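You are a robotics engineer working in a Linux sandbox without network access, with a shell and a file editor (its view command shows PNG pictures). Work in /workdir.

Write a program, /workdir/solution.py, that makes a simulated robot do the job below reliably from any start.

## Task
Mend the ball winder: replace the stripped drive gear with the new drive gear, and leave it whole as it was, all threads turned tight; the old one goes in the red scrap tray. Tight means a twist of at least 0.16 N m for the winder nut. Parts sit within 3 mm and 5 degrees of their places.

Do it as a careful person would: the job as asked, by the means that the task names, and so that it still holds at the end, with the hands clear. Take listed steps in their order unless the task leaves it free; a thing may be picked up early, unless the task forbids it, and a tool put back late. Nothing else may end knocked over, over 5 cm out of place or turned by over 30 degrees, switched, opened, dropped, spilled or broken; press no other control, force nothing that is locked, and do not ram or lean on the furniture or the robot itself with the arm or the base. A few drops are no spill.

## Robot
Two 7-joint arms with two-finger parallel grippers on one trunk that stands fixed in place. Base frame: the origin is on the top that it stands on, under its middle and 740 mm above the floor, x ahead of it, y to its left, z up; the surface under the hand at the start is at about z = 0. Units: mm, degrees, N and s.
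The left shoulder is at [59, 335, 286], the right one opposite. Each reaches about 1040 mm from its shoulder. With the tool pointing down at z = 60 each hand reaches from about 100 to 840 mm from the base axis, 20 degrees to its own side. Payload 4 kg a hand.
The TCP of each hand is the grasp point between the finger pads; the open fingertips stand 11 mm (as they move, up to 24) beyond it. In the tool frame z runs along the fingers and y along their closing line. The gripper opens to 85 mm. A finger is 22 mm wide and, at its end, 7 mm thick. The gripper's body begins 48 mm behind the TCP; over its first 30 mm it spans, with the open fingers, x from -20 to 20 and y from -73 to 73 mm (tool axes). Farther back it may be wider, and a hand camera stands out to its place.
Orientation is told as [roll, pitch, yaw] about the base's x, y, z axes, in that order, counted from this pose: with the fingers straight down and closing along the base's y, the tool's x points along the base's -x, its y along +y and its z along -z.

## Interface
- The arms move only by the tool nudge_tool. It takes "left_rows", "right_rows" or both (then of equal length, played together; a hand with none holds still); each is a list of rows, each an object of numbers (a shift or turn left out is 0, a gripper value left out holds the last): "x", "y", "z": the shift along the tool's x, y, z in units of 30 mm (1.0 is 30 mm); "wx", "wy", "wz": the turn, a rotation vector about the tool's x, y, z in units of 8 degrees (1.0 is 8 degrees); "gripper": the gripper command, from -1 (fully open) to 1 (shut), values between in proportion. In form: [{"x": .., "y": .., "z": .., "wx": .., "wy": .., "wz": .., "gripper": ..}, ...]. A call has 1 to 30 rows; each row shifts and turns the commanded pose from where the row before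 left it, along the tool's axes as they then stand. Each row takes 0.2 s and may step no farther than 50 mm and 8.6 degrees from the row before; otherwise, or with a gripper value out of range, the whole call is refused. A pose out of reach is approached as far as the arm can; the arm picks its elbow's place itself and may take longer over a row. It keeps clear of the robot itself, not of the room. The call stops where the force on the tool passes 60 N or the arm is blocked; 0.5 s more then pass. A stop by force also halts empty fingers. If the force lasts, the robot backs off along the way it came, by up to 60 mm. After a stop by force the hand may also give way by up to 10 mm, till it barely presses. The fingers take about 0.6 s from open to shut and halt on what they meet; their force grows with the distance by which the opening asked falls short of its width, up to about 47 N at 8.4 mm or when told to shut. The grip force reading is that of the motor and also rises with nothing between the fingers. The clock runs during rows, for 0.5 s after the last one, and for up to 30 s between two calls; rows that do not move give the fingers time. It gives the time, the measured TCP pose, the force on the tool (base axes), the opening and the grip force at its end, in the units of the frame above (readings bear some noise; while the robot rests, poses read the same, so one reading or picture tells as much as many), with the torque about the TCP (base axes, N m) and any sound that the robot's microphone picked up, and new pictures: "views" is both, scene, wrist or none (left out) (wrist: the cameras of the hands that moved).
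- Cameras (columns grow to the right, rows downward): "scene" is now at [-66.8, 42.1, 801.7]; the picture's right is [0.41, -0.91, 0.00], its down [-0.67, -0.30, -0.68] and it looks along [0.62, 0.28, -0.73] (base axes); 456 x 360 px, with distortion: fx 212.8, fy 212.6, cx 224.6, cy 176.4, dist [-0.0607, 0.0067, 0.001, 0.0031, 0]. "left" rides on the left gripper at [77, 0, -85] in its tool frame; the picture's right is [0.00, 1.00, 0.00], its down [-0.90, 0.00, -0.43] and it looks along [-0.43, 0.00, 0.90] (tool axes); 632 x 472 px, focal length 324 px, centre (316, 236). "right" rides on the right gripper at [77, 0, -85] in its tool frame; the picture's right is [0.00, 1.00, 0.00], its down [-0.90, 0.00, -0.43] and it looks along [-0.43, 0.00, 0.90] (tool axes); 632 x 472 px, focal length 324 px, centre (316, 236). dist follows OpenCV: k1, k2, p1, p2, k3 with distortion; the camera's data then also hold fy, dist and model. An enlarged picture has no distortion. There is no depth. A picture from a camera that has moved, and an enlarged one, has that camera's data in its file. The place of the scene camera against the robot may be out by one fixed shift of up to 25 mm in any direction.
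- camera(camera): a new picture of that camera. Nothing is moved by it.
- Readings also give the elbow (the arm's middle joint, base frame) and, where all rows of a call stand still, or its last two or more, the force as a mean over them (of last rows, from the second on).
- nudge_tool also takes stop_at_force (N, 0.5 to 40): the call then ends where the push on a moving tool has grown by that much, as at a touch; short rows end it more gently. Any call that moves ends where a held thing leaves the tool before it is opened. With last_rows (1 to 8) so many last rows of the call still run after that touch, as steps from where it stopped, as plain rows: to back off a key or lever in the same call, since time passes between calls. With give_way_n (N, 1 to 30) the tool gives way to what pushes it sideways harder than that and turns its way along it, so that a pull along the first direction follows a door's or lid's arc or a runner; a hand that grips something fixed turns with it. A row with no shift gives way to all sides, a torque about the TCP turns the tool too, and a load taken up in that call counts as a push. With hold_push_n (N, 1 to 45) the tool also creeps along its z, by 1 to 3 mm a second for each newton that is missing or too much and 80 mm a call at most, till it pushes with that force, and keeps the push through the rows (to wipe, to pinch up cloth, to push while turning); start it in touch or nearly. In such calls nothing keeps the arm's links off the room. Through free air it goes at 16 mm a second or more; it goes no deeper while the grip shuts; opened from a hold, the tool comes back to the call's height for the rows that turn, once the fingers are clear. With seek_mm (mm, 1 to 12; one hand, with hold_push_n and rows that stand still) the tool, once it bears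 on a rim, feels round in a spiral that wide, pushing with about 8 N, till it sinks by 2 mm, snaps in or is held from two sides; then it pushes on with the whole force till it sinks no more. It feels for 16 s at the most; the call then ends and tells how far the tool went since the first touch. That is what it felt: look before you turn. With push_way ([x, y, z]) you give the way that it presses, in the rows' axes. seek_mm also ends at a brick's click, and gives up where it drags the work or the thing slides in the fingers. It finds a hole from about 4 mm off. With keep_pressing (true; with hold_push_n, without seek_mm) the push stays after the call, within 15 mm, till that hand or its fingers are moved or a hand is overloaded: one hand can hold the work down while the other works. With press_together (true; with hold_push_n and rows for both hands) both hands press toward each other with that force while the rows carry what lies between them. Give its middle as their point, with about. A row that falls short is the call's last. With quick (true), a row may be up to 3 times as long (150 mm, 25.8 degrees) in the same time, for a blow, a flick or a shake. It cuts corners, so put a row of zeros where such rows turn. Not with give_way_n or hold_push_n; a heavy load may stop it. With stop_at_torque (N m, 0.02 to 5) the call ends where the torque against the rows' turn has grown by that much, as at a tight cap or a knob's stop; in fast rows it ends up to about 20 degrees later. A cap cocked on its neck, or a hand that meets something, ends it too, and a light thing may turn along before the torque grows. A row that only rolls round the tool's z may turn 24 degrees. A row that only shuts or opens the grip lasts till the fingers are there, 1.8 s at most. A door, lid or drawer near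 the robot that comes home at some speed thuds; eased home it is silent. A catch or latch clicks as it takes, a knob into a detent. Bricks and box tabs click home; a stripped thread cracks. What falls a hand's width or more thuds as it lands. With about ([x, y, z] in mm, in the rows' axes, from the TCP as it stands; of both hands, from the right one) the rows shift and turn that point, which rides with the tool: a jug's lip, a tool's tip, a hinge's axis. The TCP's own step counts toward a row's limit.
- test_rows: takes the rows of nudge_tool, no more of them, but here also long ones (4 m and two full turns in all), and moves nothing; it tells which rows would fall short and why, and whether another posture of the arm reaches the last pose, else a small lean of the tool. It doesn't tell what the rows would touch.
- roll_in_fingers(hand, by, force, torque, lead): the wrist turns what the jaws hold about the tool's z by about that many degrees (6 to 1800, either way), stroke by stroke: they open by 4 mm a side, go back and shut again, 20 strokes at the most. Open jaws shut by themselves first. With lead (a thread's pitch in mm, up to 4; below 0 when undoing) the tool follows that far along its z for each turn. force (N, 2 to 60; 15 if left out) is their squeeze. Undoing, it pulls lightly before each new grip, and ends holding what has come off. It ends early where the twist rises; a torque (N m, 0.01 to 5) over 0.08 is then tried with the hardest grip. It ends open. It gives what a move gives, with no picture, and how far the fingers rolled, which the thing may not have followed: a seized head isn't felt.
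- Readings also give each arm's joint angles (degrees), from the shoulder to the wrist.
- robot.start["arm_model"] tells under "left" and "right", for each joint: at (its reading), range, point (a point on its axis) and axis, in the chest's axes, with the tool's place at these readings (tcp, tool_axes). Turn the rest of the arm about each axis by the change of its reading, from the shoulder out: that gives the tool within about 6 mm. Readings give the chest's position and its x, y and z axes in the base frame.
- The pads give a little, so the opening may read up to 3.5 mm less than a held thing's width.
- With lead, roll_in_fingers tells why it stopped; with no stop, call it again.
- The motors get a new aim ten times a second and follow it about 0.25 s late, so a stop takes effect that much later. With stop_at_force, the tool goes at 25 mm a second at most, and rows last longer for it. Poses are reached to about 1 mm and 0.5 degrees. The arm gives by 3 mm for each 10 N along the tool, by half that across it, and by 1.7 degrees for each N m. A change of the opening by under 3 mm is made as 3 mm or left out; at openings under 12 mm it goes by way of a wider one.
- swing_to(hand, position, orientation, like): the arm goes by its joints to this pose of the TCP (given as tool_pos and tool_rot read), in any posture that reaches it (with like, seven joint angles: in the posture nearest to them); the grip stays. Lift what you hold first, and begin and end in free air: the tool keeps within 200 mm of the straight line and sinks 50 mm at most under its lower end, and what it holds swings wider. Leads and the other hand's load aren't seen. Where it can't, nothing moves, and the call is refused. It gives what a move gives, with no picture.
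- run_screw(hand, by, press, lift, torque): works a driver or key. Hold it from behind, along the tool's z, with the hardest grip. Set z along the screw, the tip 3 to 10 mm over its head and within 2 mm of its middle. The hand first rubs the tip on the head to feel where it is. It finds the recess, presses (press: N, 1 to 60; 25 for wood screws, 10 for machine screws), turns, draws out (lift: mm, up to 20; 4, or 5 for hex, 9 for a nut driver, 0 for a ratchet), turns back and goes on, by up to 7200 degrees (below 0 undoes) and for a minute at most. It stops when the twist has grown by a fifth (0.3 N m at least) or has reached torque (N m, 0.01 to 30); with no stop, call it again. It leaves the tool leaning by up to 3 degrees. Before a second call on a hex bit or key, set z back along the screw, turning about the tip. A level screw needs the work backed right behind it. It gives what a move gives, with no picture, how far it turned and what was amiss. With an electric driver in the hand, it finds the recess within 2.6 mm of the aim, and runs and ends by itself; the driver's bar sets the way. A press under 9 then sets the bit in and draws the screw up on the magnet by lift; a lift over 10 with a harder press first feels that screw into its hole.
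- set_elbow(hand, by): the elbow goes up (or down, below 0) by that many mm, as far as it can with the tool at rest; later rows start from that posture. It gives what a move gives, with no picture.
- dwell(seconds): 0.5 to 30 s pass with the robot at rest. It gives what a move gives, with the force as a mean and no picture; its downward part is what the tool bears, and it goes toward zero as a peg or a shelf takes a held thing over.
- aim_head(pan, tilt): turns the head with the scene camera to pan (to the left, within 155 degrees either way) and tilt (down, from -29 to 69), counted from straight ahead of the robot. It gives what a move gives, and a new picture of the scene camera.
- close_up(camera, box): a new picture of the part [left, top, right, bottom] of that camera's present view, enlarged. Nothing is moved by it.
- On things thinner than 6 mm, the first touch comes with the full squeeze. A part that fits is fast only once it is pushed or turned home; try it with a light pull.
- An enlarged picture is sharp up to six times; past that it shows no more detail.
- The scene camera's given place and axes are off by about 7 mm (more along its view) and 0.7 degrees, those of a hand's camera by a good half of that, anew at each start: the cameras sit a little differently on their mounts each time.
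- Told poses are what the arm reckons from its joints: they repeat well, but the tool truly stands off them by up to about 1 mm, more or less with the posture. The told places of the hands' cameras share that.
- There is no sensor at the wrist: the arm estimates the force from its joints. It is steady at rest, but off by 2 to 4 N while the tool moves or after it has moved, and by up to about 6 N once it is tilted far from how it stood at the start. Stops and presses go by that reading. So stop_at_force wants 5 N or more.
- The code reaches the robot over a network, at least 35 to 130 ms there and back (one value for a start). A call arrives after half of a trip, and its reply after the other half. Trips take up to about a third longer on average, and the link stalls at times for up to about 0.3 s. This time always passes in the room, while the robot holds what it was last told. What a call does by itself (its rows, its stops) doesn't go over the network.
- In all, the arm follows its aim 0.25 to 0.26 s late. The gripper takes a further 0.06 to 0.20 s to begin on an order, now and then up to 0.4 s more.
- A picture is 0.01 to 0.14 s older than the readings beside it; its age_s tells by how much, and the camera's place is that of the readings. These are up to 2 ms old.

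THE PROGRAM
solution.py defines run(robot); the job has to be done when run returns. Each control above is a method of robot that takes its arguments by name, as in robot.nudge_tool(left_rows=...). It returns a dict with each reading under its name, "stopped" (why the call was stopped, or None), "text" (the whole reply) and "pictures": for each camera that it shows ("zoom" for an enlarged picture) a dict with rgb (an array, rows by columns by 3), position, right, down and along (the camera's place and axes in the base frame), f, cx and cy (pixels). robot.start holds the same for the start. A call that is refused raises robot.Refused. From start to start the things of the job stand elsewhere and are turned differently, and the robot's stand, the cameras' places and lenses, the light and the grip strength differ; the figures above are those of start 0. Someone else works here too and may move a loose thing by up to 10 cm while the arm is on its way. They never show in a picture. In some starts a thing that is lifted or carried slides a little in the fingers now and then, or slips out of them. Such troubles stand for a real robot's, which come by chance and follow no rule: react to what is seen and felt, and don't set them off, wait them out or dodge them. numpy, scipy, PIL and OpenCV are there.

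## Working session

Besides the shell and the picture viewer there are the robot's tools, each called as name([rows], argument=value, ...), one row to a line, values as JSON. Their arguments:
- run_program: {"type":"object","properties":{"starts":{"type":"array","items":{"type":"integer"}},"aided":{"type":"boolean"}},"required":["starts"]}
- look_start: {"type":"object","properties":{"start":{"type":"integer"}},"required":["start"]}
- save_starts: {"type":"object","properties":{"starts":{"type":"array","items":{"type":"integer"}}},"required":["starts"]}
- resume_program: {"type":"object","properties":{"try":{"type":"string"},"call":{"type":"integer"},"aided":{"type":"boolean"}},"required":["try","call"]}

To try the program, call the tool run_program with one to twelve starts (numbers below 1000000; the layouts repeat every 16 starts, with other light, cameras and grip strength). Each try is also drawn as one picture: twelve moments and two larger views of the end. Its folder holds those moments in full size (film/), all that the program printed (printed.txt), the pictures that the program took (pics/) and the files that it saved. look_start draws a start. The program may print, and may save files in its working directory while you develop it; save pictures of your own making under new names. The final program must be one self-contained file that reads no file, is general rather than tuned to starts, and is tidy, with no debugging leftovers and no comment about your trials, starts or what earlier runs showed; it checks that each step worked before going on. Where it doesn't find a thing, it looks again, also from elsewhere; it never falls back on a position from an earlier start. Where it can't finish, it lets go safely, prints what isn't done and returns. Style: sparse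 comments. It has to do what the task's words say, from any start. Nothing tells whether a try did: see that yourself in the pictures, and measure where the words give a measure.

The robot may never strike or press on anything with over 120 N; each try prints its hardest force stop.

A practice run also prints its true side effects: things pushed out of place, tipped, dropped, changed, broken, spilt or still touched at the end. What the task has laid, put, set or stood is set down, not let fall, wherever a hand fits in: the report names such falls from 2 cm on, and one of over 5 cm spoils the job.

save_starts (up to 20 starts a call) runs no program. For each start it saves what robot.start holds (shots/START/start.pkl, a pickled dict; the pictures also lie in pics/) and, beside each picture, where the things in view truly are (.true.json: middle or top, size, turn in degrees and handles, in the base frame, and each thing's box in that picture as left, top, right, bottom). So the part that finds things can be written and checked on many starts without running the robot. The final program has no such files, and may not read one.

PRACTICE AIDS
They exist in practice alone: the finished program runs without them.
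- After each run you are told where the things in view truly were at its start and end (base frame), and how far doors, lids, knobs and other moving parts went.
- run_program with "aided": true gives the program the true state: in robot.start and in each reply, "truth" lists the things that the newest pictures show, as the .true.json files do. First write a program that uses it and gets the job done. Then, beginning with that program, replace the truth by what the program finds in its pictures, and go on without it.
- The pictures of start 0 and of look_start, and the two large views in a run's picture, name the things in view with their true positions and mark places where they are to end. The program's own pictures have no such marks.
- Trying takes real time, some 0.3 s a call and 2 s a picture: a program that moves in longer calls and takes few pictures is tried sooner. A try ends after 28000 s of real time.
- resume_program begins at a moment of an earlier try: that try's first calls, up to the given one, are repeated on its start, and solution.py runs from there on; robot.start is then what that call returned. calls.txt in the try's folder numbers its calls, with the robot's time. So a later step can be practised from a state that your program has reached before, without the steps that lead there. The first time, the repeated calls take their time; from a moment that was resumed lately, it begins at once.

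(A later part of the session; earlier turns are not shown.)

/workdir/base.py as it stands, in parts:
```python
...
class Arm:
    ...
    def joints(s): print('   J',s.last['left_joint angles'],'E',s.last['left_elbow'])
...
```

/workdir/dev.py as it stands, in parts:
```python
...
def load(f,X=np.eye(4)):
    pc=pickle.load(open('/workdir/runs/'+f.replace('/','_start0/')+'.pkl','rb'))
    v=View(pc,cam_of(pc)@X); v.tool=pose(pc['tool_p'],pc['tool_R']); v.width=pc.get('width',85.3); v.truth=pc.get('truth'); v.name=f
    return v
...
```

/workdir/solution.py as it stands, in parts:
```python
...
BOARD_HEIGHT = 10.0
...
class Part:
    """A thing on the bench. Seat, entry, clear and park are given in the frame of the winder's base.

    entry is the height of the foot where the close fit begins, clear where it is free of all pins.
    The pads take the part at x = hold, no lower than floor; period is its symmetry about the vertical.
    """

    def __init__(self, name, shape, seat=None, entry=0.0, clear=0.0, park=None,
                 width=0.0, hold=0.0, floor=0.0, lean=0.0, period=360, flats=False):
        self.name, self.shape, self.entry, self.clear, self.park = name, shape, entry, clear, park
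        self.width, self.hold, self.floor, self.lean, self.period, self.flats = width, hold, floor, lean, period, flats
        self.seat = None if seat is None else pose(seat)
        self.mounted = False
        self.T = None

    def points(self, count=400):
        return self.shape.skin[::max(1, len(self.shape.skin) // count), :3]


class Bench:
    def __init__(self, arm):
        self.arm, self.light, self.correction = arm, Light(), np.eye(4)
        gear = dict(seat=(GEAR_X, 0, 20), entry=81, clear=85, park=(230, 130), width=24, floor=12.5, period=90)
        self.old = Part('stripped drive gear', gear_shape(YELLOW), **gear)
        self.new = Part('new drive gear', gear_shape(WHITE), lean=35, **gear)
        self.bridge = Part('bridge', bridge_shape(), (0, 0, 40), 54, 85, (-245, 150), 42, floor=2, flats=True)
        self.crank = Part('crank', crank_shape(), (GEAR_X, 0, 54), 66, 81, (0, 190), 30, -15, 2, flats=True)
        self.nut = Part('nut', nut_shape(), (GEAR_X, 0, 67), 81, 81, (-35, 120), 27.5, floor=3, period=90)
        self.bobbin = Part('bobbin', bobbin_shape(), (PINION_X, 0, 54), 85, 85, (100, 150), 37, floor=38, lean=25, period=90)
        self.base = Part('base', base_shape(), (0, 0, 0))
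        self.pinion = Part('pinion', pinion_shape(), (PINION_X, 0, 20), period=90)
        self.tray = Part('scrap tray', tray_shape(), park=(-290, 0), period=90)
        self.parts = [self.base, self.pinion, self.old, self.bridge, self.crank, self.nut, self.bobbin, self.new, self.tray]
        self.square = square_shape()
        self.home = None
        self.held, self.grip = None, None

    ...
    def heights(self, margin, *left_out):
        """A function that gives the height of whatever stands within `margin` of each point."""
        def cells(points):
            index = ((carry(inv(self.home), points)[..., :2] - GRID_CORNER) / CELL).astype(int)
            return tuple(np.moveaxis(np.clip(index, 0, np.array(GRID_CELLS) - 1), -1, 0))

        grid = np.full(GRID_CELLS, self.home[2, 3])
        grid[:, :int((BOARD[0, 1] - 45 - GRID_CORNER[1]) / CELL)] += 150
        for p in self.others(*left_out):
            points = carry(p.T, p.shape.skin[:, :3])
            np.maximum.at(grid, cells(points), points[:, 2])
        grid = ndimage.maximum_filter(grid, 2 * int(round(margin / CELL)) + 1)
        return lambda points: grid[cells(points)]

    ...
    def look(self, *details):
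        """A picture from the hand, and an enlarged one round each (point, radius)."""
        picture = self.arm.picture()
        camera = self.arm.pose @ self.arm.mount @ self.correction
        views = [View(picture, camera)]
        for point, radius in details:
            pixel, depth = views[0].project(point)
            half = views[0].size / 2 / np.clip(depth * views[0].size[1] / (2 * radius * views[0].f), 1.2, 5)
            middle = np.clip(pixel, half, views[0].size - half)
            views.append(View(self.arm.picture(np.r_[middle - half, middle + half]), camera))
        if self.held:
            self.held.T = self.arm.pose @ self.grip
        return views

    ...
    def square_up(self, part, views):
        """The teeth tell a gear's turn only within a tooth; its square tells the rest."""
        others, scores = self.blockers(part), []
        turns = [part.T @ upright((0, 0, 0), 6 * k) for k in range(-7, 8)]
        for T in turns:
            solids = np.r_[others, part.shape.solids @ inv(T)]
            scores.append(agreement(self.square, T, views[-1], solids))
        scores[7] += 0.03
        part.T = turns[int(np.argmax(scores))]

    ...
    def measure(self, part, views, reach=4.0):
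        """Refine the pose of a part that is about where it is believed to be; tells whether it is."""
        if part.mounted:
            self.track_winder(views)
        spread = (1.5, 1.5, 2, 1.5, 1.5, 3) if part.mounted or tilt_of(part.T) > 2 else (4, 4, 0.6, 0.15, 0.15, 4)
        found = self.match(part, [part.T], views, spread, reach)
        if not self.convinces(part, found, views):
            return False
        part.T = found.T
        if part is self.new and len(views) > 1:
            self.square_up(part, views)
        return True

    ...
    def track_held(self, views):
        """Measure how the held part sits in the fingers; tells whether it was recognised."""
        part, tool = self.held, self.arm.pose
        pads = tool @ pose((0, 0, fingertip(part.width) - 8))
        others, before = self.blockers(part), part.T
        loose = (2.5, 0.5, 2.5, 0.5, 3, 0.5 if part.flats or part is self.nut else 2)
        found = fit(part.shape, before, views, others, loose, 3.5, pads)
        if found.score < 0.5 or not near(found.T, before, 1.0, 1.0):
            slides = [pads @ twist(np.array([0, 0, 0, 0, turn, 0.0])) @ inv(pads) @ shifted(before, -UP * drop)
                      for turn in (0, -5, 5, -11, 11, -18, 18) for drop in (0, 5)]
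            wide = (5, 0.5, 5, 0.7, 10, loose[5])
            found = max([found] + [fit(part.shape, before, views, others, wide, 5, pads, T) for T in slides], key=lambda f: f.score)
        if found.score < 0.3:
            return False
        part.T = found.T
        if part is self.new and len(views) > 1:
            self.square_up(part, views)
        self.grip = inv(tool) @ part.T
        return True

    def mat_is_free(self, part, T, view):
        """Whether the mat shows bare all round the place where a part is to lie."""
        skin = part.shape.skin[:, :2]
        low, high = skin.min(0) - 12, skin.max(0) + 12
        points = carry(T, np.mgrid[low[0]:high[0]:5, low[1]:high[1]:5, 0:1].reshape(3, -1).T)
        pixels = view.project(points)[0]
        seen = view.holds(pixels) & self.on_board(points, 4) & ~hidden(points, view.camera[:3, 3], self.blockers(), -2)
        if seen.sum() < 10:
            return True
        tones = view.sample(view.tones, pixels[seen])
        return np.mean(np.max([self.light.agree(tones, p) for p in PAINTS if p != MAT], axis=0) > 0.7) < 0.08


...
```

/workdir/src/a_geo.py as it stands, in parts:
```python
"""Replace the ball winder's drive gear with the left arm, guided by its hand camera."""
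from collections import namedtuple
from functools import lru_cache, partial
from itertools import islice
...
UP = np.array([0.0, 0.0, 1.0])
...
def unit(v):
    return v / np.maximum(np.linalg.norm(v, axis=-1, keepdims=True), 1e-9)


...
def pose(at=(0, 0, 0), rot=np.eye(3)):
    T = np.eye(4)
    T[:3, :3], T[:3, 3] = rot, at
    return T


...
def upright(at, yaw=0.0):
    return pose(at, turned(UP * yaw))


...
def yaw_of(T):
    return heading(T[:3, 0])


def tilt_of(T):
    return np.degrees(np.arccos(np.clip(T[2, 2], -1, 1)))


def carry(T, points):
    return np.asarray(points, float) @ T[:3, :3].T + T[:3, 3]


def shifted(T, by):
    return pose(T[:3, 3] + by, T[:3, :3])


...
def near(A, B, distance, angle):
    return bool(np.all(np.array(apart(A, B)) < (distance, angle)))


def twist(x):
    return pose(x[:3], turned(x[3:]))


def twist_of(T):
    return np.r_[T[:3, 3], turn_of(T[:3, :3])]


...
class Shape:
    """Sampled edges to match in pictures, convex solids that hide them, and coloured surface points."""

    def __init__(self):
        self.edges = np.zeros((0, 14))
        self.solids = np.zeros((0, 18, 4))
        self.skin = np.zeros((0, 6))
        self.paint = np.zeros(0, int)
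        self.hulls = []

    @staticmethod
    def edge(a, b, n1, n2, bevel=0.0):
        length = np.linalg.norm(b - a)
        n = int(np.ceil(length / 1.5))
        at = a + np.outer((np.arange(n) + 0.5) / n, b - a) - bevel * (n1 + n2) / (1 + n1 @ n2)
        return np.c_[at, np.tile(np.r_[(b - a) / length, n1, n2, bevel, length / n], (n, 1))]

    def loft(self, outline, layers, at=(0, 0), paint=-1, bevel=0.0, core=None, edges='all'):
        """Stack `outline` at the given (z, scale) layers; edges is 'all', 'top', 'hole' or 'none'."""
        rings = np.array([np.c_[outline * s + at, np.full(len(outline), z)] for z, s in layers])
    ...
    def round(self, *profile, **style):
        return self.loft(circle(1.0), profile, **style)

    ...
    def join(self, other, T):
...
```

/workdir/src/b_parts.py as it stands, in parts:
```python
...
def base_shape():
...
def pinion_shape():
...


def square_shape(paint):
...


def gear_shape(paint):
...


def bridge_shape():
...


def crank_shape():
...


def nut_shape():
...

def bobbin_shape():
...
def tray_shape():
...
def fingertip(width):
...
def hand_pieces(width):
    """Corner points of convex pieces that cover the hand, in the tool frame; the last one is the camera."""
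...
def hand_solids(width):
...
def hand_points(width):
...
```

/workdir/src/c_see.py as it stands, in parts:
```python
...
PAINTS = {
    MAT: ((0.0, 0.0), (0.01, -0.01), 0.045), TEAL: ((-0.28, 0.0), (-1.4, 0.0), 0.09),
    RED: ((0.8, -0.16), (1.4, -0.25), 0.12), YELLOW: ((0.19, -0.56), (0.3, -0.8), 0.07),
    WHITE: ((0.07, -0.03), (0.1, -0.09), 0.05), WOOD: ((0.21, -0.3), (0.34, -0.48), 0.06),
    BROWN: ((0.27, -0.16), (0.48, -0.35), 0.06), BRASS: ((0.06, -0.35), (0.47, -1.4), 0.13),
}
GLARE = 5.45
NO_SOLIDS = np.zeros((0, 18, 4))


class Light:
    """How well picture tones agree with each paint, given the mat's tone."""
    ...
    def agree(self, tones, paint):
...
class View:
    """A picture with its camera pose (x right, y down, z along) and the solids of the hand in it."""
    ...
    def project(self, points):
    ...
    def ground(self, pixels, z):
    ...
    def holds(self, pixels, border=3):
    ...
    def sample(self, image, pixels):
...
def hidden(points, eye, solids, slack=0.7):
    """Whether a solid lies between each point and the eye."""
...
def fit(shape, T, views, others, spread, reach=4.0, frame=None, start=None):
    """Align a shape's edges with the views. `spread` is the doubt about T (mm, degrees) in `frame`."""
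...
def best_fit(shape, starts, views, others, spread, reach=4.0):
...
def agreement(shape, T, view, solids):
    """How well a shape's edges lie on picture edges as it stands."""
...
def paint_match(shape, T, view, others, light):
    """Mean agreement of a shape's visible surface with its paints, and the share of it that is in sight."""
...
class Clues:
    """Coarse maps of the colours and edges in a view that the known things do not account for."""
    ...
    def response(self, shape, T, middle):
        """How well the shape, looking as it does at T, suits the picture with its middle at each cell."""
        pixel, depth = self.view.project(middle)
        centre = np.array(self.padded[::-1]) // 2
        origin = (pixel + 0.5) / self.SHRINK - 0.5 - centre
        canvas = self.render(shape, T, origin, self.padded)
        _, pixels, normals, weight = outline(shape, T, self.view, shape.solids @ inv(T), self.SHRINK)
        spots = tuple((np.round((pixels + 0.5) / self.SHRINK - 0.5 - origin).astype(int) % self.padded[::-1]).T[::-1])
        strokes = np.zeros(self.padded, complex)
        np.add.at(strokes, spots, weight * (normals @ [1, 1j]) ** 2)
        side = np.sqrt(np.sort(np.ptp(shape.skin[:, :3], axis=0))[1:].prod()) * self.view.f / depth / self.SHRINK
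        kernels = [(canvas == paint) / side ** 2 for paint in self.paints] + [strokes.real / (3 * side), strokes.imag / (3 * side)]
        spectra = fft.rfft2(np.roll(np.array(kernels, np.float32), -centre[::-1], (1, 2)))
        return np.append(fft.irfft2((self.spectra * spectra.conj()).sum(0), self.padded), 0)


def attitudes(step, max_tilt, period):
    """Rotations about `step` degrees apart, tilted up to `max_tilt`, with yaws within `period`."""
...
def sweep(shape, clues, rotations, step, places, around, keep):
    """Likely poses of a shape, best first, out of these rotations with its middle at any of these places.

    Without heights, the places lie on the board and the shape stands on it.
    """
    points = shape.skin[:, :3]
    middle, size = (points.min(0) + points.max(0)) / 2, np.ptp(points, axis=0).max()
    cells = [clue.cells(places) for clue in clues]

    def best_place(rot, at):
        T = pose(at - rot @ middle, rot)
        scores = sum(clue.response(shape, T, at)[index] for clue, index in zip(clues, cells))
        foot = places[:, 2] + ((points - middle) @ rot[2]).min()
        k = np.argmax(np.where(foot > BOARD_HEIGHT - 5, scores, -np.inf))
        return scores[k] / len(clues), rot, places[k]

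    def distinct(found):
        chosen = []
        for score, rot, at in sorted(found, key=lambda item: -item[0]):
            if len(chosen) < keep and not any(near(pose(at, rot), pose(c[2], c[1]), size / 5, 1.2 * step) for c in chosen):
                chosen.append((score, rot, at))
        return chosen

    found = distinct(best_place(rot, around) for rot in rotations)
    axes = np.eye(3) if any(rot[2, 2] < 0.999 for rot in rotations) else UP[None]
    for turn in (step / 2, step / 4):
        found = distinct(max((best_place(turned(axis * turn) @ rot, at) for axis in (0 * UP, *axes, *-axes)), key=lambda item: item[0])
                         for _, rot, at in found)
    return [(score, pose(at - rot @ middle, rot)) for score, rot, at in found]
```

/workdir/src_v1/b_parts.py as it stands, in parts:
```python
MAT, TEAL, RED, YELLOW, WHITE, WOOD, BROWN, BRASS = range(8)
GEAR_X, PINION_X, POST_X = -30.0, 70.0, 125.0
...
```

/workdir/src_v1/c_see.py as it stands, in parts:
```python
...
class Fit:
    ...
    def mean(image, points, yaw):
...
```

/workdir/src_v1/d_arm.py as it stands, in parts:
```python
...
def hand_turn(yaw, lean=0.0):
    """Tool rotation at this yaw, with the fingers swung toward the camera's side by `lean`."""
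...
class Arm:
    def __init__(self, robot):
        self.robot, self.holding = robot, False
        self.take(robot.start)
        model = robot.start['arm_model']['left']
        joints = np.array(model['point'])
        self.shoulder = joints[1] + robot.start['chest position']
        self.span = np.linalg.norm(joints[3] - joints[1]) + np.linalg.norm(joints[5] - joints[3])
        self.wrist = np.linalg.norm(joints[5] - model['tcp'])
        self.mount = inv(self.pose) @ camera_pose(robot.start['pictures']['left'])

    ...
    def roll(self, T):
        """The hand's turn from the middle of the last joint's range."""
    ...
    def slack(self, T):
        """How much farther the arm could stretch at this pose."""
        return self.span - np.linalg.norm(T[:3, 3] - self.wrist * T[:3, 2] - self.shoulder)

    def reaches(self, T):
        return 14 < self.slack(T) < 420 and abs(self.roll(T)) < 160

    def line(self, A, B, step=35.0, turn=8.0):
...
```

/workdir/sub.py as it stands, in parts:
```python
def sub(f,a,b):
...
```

```bash
cd /workdir && python3 - <<'E'
exec(open('/workdir/sub.py').read())
sub('c_see.py','''    """Likely poses of a shape, best first, out of these rotations with its middle at any of these places.

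    Without heights, the places lie on the board and the shape stands on it.
    """
    points = shape.skin[:, :3]
    middle, size = (points.min(0) + points.max(0)) / 2, np.ptp(points, axis=0).max()
''','''    """Scored poses of a shape, best first, turned in one of these ways and with its middle at one of these places."""
    points, middle, size = shape.skin[:, :3], shape.middle(), shape.size().max()
''')
sub('c_see.py',"np.sort(np.ptp(shape.skin[:, :3], axis=0))[1:].prod()","np.sort(shape.size())[1:].prod()")
sub('c_see.py',"GLARE = 5.45\n","GLARE = 5.45\nBOARD_HEIGHT = 10.0\n")
sub('a_geo.py','''    @staticmethod
    def edge(''','''    def size(self):
        return np.ptp(self.skin[:, :3], axis=0)

    def middle(self):
        return self.skin[:, :3].min(0) + self.size() / 2

    @staticmethod
    def edge(''')
sub('a_geo.py','''def twist(x):''','''def lattice(middle, span, step):
    """Points `step` apart in a box that reaches `span` from its middle."""
    axes = [m + step * np.arange(-(s // step), s // step + 1) for m, s in zip(middle, span)]
    return np.stack(np.meshgrid(*axes, indexing='ij'), -1).reshape(-1, 3)


def twist(x):''')
sub('a_geo.py',"from collections import namedtuple\n","from collections import namedtuple\n")
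sub('d_arm.py','''        self.span = np.linalg.norm(joints[3] - joints[1]) + np.linalg.norm(joints[5] - joints[3])
''','''        self.upper, self.fore = np.linalg.norm(joints[3] - joints[1]), np.linalg.norm(joints[5] - joints[3])
''')
sub('d_arm.py','''        return self.span - np.linalg.norm(T[:3, 3] - self.wrist * T[:3, 2] - self.shoulder)

    def reaches(self, T):
        return 14 < self.slack(T) < 420 and abs(self.roll(T)) < 160
''','''        return self.upper + self.fore - np.linalg.norm(T[:3, 3] - self.wrist * T[:3, 2] - self.shoulder)

    def bend(self, T):
        """The angle between the forearm and the tool, with the elbow up."""
        along = T[:3, 3] - self.wrist * T[:3, 2] - self.shoulder
        far, along = np.linalg.norm(along), unit(along)
        dip = np.arccos(np.clip((self.fore ** 2 + far ** 2 - self.upper ** 2) / (2 * self.fore * far), -1, 1))
        forearm = along * np.cos(dip) + unit(along * along[2] - UP) * np.sin(dip)
        return np.degrees(np.arccos(np.clip(forearm @ T[:3, 2], -1, 1)))

    def reaches(self, T):
        return 14 < self.slack(T) < 420 and abs(self.roll(T)) < 160 and self.bend(T) < 112
''')
E
python3 -c "
import pickle
d=pickle.load(open('/workdir/shots/0/start.pkl','rb')); print(d['arm_model']['left']['range'])"
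cat > src/e_bench.py <<'E'

# ---------------------------------------------------------------- what lies where

BOARD = np.array([[-400.0, -95.0], [400.0, 230.0]])
GRID_MIDDLE, GRID_SPAN, CELL = np.array([0.0, 80.0, 0.0]), np.array([600.0, 400.0, 0.0]), 4.0
CONVINCING, CERTAIN = 0.36, 0.55
LEANS = [side * lean for lean in (12, 25, 35, 42, 50, 58, 66, 75, 90, 105, 122, 130, 145, 160) for side in (1, -1)] + [0, 180]
ROUND, FLATS = range(0, 360, 15), (0, 180)

# Where pads can take a part: at x, between two heights, across this width, from these sides.
Site = namedtuple('Site', 'x low high width spins')


class Hold:
    """A tool pose in a part's frame, with the point that lies midway between the pads."""

    def __init__(self, site, spin, lean, cost):
        rot, angle = hand_turn(spin + 180, lean), np.radians(min(abs(lean), 180 - abs(lean)))
        beyond = min(6.0, 11 * np.tan(angle))
        inset = 11 * np.sin(angle) + beyond * np.cos(angle)
        self.point = np.array([site.x, 0, site.low + inset if abs(lean) <= 90 else site.high - inset])
        self.T = pose(self.point + (beyond - fingertip(site.width)) * rot[:, 2], rot)
        self.width, self.opening, self.cost = site.width, min(85, int(site.width + 16)), cost


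class Part:
    """A thing on the bench. Seat, entry, clear and park are given in the frame of the winder's base.

    entry is the height of the foot where the close fit begins, clear where it is free of all pins. period is its
    symmetry about the vertical, lean the best slant of the hand, tumble the largest tilt that a fall may leave it at.
    """

    def __init__(self, name, shape, seat=None, entry=0, clear=0, park=None, sites=(), period=360, lean=0, tumble=0):
        self.name, self.shape, self.entry, self.clear, self.park = name, shape, entry, clear, park
        self.sites, self.period, self.tumble = sites, period, tumble
        self.seat = None if seat is None else pose(seat)
        self.round = bool(sites) and sites[0].spins is ROUND
        self.holds = [Hold(site, spin, slant, abs(slant - lean) / 8 + 6 * k + (3 if spin and not self.round else 0))
                      for k, site in enumerate(sites) for spin in site.spins for slant in LEANS]
        self.mounted = False
        self.T = None

    def points(self, count=400):
        return self.shape.skin[::max(1, len(self.shape.skin) // count), :3]

    def middle(self):
        return carry(self.T, self.shape.middle())


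def joined(parts, frame=np.eye(4)):
    shape = Shape()
    for part in parts:
        shape.join(part.shape, inv(frame) @ part.T)
    return shape


class Bench:
    def __init__(self, arm):
        self.arm, self.light, self.correction = arm, Light(), np.eye(4)
        gear = dict(seat=(GEAR_X, 0, 20), entry=81, clear=85, park=(230, 130), period=90, tumble=66,
                    sites=[Site(0, 12.5, 32, 24, ROUND)])
        self.old = Part('stripped drive gear', gear_shape(YELLOW), **gear)
        self.new = Part('new drive gear', gear_shape(WHITE), lean=35, **gear)
        self.bridge = Part('bridge', bridge_shape(), (0, 0, 40), entry=54, clear=85, park=(-245, 150), tumble=36,
                           sites=[Site(x, 2, 10, 42, FLATS) for x in (0, 30, -55)])
        self.crank = Part('crank', crank_shape(), (GEAR_X, 0, 54), entry=66, clear=81, park=(-20, 190), tumble=180,
                          sites=[Site(-15, 2, 10, 30, FLATS), Site(-22, 2, 10, 76, (90, 270))])
        self.nut = Part('nut', nut_shape(), (GEAR_X, 0, 67), entry=81, clear=81, park=(-35, 120), period=90, tumble=180,
                        sites=[Site(0, 3, 12, 27.5, ROUND)])
        self.bobbin = Part('bobbin', bobbin_shape(), (PINION_X, 0, 54), entry=85, clear=85, park=(100, 150), period=90,
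                           lean=25, tumble=180, sites=[Site(0, 38, 55, 37, ROUND)])
        self.base = Part('base', base_shape(), (0, 0, 0))
        self.pinion = Part('pinion', pinion_shape(), (PINION_X, 0, 20), period=90)
        self.tray = Part('scrap tray', tray_shape(), park=(-290, 0), period=90)
        self.parts = [self.base, self.pinion, self.old, self.bridge, self.crank, self.nut, self.bobbin, self.new, self.tray]
        self.drivers = {self.crank: self.new, self.bobbin: self.pinion}
        self.square = square_shape(WHITE)
        self.home = None
        self.held, self.grip = None, None

    def others(self, *left_out):
        return [p for p in self.parts if p.T is not None and p not in left_out]

    def blockers(self, *left_out):
        return np.concatenate([NO_SOLIDS] + [p.shape.solids @ inv(p.T) for p in self.others(*left_out)])

    def surfaces(self, *left_out):
        return np.concatenate([carry(p.T, p.shape.skin[:, :3]) for p in self.others(*left_out)])

    def on_board(self, points, margin=0.0):
        flat = carry(inv(self.home), points)[..., :2]
        return np.all((flat > BOARD[0] + margin) & (flat < BOARD[1] - margin), axis=-1)

    def floor(self, points):
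        """The height of the mat, of its rim, and of the clutter behind it."""
        behind = BOARD[0, 1] - carry(inv(self.home), points)[..., 1]
        return self.home[2, 3] + np.select([behind > 110, behind > 45, ~self.on_board(points)], [280, 150, 11], 0)

    def heights(self, margin, *left_out):
        """A function that gives the height of whatever stands within `margin` of each point."""
        count = (2 * GRID_SPAN[:2] / CELL + 1).astype(int)

        def cells(points):
            index = ((carry(inv(self.home), points) - GRID_MIDDLE + GRID_SPAN)[..., :2] / CELL).round().astype(int)
            return tuple(np.moveaxis(np.clip(index, 0, count - 1), -1, 0))

        grid = self.floor(carry(self.home, lattice(GRID_MIDDLE, GRID_SPAN, CELL))).reshape(count)
        points = self.surfaces(*left_out)
        np.maximum.at(grid, cells(points), points[:, 2])
        grid = ndimage.maximum_filter(grid, 2 * int(round(margin / CELL)) + 1)
        return lambda points: grid[cells(points)]

    def grounded(self, tool, width):
        points = carry(tool, hand_points(width))
        return np.any(points[:, 2] < self.floor(points) + 1)

    def touches(self, tool, width, points, margin=1.5):
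        """Whether the hand at this pose would touch any of the points."""
        points = carry(inv(tool), points[np.linalg.norm(points - carry(tool, (0, 0, -100)), axis=1) < 200])
        for piece, planes in zip(hand_pieces(width), hand_solids(width)):
            close = points[np.all((points > piece.min(0) - margin) & (points < piece.max(0) + margin), axis=1)]
            if np.any((close @ planes[:, :3].T + planes[:, 3]).max(1) < margin):
                return True
        return False

    def flat(self, T, level=0.0):
        return upright((T[0, 3], T[1, 3], self.home[2, 3] + level), yaw_of(T))

    def laid(self, part, spot, rot):
        """The pose of a part that lies on the mat, turned like this, with its middle over a spot."""
        at = spot - rot @ part.shape.middle()
        return pose((at[0], at[1], self.home[2, 3] - (part.shape.skin[:, :3] @ rot[2]).min()), rot)

    def look(self, *details):
        """A picture from the hand, and an enlarged one round each (point, radius)."""
        arm = self.arm
        picture = arm.picture()
        camera, hand = arm.pose @ arm.mount @ self.correction, hand_solids(arm.width)[:-1] @ inv(arm.pose)
        views = [View(picture, camera, hand)]
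        for point, radius in details:
            pixel, depth = views[0].project(point)
            half = views[0].size / 2 / np.clip(depth * views[0].size[1] / (2 * radius * views[0].f), 1.2, 5)
            middle = np.clip(pixel, half, views[0].size - half)
            views.append(View(arm.picture(np.r_[middle - half, middle + half]), camera, hand))
        if self.held:
            self.held.T = arm.pose @ self.grip
        return views

    # ---- the winder

    def winder(self):
        members = [p for p in self.parts if p.mounted]
        return joined(members, self.base.T), members

    def put_winder(self, T):
        change = T @ inv(self.base.T)
        for p in self.parts:
            if p.mounted:
                p.T = change @ p.T

    def find_winder(self, view, around):
        for p in self.parts[:7]:
            p.T, p.mounted = p.seat, True
        shape, _ = self.winder()
        around = np.r_[around[:2], BOARD_HEIGHT + shape.middle()[2]]
        clues = Clues(view, self.light, (WOOD, YELLOW, BROWN, TEAL), Shape(), lambda points: True)
        guesses = sweep(shape, [clues], attitudes(8, 0, 360), 8, lattice(around, (150, 150, 0), 4), around, 3)
        found = best_fit(shape, [T for _, T in guesses], [view], NO_SOLIDS, (12, 12, 15, 0.5, 0.5, 5), 14)
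        self.put_winder(found.T)
        self.home = upright(found.T[:3, 3], yaw_of(found.T))
        return found.score > 0.3

    def calibrate(self, shots, reach):
        """Solve for the camera's mount and the winder's place from (view, told camera pose) shots."""
        shape, _ = self.winder()
        seen = []
        for view, told in shots:
            view.camera = told @ self.correction
            found = fit(shape, self.home, [view], NO_SOLIDS, (6, 6, 6, 0.7, 0.7, 0.7), reach)
            if found.score > 0.3:
                doubt = inv(found.information + 0.01 * np.eye(6)) + np.diag([0.35] * 3 + [0.07] * 3) ** 2
                seen.append((told, inv(view.camera) @ found.T, inv(np.linalg.cholesky(doubt))))

        def misfit(x):
            errors = [scale @ twist_of(inv(upright(x[6:9], x[9])) @ told @ twist(x[:6]) @ relative) for told, relative, scale in seen]
            return np.concatenate(errors + [x[:6] / [4, 4, 7, 0.45, 0.45, 0.45], [(x[8] - BOARD_HEIGHT) / 4]])

        x = least_squares(misfit, np.r_[twist_of(self.correction), self.home[:3, 3], yaw_of(self.home)], loss='soft_l1', f_scale=2).x
        self.correction, self.home = twist(x[:6]), upright(x[6:9], x[9])
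        self.put_winder(self.home)
        return len(seen)

    def sample_mat(self, views):
        points, tones = carry(self.home, lattice((0, 150, 0), (380, 60, 0), 10)), []
        for view in views:
            pixels = view.project(points)[0]
            tones.append(view.sample(view.tones, pixels)[view.holds(pixels) & (pixels[:, 1] < 0.55 * view.size[1])])
        self.light = Light(np.median(np.concatenate(tones), axis=0), 0.02)

    def track_winder(self, views):
        shape, members = self.winder()
        found = fit(shape, self.home, views, self.blockers(*members), (1.2, 1.2, 0.5, 0.08, 0.08, 0.3), 3.5, start=self.base.T)
        if found.score > CONVINCING and found.seen > 100:
            self.put_winder(found.T)

    # ---- single parts

    def match(self, part, starts, views, spread, reach):
        """The best edge fit from these poses, trying also the turns that the part's outline leaves open."""
        turns = {self.old: (0, -2, 2), self.new: (0, -2, 2), self.bobbin: (0, -22, 22, 45)}.get(part, (0,))
        if part is self.nut:
            spread = (*spread[:5], 0.05)
        starts = [T @ upright((0, 0, 0), turn) for T in starts for turn in turns]
        return best_fit(part.shape, starts, views, self.blockers(part), spread, reach)

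    def convinces(self, part, found, views):
        paint, share = paint_match(part.shape, found.T, views[0], self.blockers(part), self.light)
        return found.score > CONVINCING and found.seen > 25 and (paint > 0.3 or share < 0.15 or found.score > CERTAIN)

    def square_up(self, part, views):
        """The teeth tell a gear's turn only within a tooth; its square tells the rest."""
        others, scores = self.blockers(part), []
        turns = [part.T @ upright((0, 0, 0), 6 * k) for k in range(-7, 8)]
        for T in turns:
            solids = np.r_[others, part.shape.solids @ inv(T)]
            scores.append(agreement(self.square, T, views[-1], solids))
        scores[7] += 0.03
        part.T = turns[int(np.argmax(scores))]

    def on_mat(self, T):
        return tilt_of(T) < 3 and abs(T[2, 3] - self.home[2, 3]) < 2.5

    def measure(self, part, views, reach=4.0):
        """Refine the pose of a part that is about where it is believed to be; tells whether it is."""
        if part.mounted:
            self.track_winder(views)
            found = self.match(part, [part.T], views, (1.5, 1.5, 2, 1.5, 1.5, 3), reach)
        elif self.on_mat(part.T):
            found = self.match(part, [self.flat(part.T)], views, (4, 4, 0.6, 0.15, 0.15, 4), reach)
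        else:
            found = self.match(part, [part.T], views, (2, 2, 2, 2, 2, 4), reach)
        if not self.convinces(part, found, views):
            return False
        part.T = found.T
        if part is self.new and len(views) > 1:
            self.square_up(part, views)
        return True

    def gap(self, part, T):
        """How far a part at T is from resting on something; below zero it is sunk into it."""
        points = carry(T, part.points(1500))
        gaps = [(points @ planes[:, :3].T + planes[:, 3]).max(1).min() for planes in self.blockers(part)]
        return min(points[:, 2].min() - self.home[2, 3], *gaps)

    def guesses(self, part, views, places, around, tilts):
        """Scored poses that suit the unexplained colours and edges, for each of these limits on the tilt."""
        paints, known = set(part.shape.paint) - {-1}, joined(self.others(part))
        clues = [Clues(view, self.light, list(paints), known, partial(self.on_board, margin=-12)) for view in views]
        step = np.clip(1700 / part.shape.size().max(), 9, 24)
        return [guess for tilt in tilts for guess in sweep(part.shape, clues, attitudes(step, tilt, 1 if part.round else part.period),
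                                                           step, places, around, 6 if tilt else 3)]

    def board_places(self, view, height, span):
        """Places all over the board about this height, and the one in the middle of the view."""
        places = carry(self.home, lattice((*BOARD.mean(0), height), (*np.ptp(BOARD, axis=0) / 2, span), 4 if span == 0 else 6))
        return places, view.ground(view.size[None] * [0.5, 0.4], self.home[2, 3] + height)[0]

    def search(self, part, views):
        """Look for a part standing upright anywhere on the mat."""
        for score, T in self.guesses(part, views[:1], *self.board_places(views[0], part.shape.middle()[2], 0), [0]):
            if score > 0.1:
                found = self.match(part, [self.flat(T)], views, (6, 6, 1, 0.2, 0.2, 10), 9)
                found = self.match(part, [self.flat(found.T)], views, (3, 3, 0.8, 0.2, 0.2, 3), 3)
                if found.score > 0.45 and self.convinces(part, found, views) and self.gap(part, found.T) > -3:
                    part.T, part.mounted = found.T, False
                    return True
        return False

    def lead(self, part, view):
        """The likeliest place in a view of a part that may lie in any way, if there is one."""
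        score, T = self.guesses(part, [view], *self.board_places(view, 30, 24), [part.tumble])[0]
        return carry(T, part.shape.middle()) if score > 0.2 else None

    def locate(self, part, views, spot):
        """Find a part that lies in any way near a spot, from views of several sides."""
        size, others = part.shape.size().max(), self.blockers(part)
        around = np.r_[spot[:2], self.home[2, 3] + 35]
        places = lattice(around + 20 * UP, (60 + size / 4, 60 + size / 4, 55), 2.5 + size / 80)
        rated = []
        for score, T in self.guesses(part, views, places, around, {0, part.tumble}):
            middle = pose(part.shape.middle())
            for spread, reach in (((5, 5, 5, 10, 10, 10), 3 + size / 25), ((3, 3, 3, 4, 4, 4), 3)):
                T = self.match(part, [T], views, spread, reach).T
            singly = [fit(part.shape, T, [view], others, (0.7,) * 6, 1.5, T @ middle) for view in views]
            edges = sum(found.score * found.seen for found in singly) / (sum(found.seen for found in singly) + 20)
            rated.append((edges + 0.15 * (min(score, 1) - 0.5) - 0.07 * np.clip(abs(self.gap(part, T)) - 1.5, 0, 5), T))
        rating, T = max(rated, key=lambda item: item[0])
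        if rating < 0.3:
            return False
        part.T = T
        part.mounted = part.seat is not None and tilt_of(T) < 8 and np.linalg.norm((T - self.base.T @ part.seat)[:2, 3]) < 3 \
            and (self.base.T @ part.seat)[2, 3] - 3 < T[2, 3] < self.base.T[2, 3] + part.entry - 2
        return True

    def track_held(self, views):
        """Measure how the held part sits in the fingers; tells whether it was recognised."""
        part, tool = self.held, self.arm.pose
        pads = tool @ pose((0, 0, fingertip(self.arm.width) - 8))
        others, before = self.blockers(part), part.T
        loose = (2.5, 0.5, 2.5, 0.5, 3, 2 if part.round and part is not self.nut else 0.5)
        found = fit(part.shape, before, views, others, loose, 3.5, pads)
        if found.score < 0.5 or not near(found.T, before, 1.5, 1.0):
            slides = [pads @ twist(np.array([0, 0, 0, 0, turn, 0.0])) @ inv(pads) @ shifted(before, -UP * drop)
                      for turn in (0, -5, 5, -11, 11, -18, 18) for drop in (0, 5)]
            wide = (5, 0.5, 5, 0.7, 10, loose[5])
            found = max([found] + [fit(part.shape, before, views, others, wide, 5, pads, T) for T in slides], key=lambda f: f.score)
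        if found.score < 0.3:
            return False
        # One camera judges depth poorly: a small change along its line of sight is not believed.
        sight = unit(pads[:3, 3] - views[0].camera[:3, 3])
        depth = sight @ (carry(found.T @ inv(before), pads[:3, 3]) - pads[:3, 3])
        part.T = shifted(found.T, -sight * np.clip(0.8 * depth, -1, 1))
        if part is self.new and len(views) > 1:
            self.square_up(part, views)
        self.grip = inv(tool) @ part.T
        return True

    def mat_is_free(self, part, T, view):
        """Whether the mat shows bare all round the place where a part is to lie."""
        skin = carry(inv(self.home) @ T, part.points()) * [1, 1, 0]
        points = carry(self.home, lattice((skin.min(0) + skin.max(0)) / 2, np.ptp(skin, axis=0) / 2 + (12, 12, 0), 5))
        pixels = view.project(points)[0]
        seen = view.holds(pixels) & self.on_board(points, 4)
        seen &= ~hidden(points, view.camera[:3, 3], np.r_[view.hand, self.blockers()], -2)
        if seen.sum() < 10:
            return True
        tones = view.sample(view.tones, pixels[seen])
        return np.mean(np.max([self.light.agree(tones, p) for p in PAINTS if p != MAT], axis=0) > 0.7) < 0.08
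E
```

```text
[[-175.0, 175.0], [-126.0, 126.0], [-175.0, 175.0], [2.0, 145.0], [-175.0, 175.0], [-117.0, 117.0], [-175.0, 175.0]]
```

```bash
cd /workdir && wc -l src/*.py && tail -5 src/e_bench.py && sed -n 1,20p src/f_job.py && grep -n "def " src/d_arm.py
```

```text
  206 src/a_geo.py
   88 src/b_parts.py
  290 src/c_see.py
  134 src/d_arm.py
  338 src/e_bench.py
  487 src/f_job.py
 1543 total
        seen &= ~hidden(points, view.camera[:3, 3], np.r_[view.hand, self.blockers()], -2)
        if seen.sum() < 10:
            return True
        tones = view.sample(view.tones, pixels[seen])
        return np.mean(np.max([self.light.agree(tones, p) for p in PAINTS if p != MAT], axis=0) > 0.7) < 0.08

# ---------------------------------------------------------------- the job

NUT_LOOSE = 6.4
NUT_PITCH = 1.0
NUT_TORQUE = 0.3


class Job:
    def __init__(self, robot):
        self.robot, self.arm = robot, Arm(robot)
        self.bench = Bench(self.arm)

    # ---- getting about

    def cargo(self):
        points, b = hand_points(self.arm.width), self.bench
        return np.r_[points, carry(b.grip, b.held.points())] if b.held else points

    def clearance(self):
16:def hand_turn(yaw, lean=0.0):
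21:def camera_pose(picture):
25:def jaw_command(width):
30:    def __init__(self, robot):
41:    def width(self):
44:    def azimuth(self, point):
47:    def roll(self, T):
51:    def slack(self, T):
55:    def bend(self, T):
63:    def reaches(self, T):
66:    def line(self, A, B, step=35.0, turn=8.0):
75:    def take(self, reply):
83:    def send(self, rows, **options):
90:    def follow(self, poses, **options):
97:    def move(self, goal, step=35.0, **options):
100:    def rise(self, by, step=20.0, **options):
103:    def align(self, goal):
108:    def sink(self, goal, stages, step=5.0):
113:    def jaws(self, width):
118:    def picture(self, box=None):
124:    def gaze(self, target, distance, yaw, lean):
```

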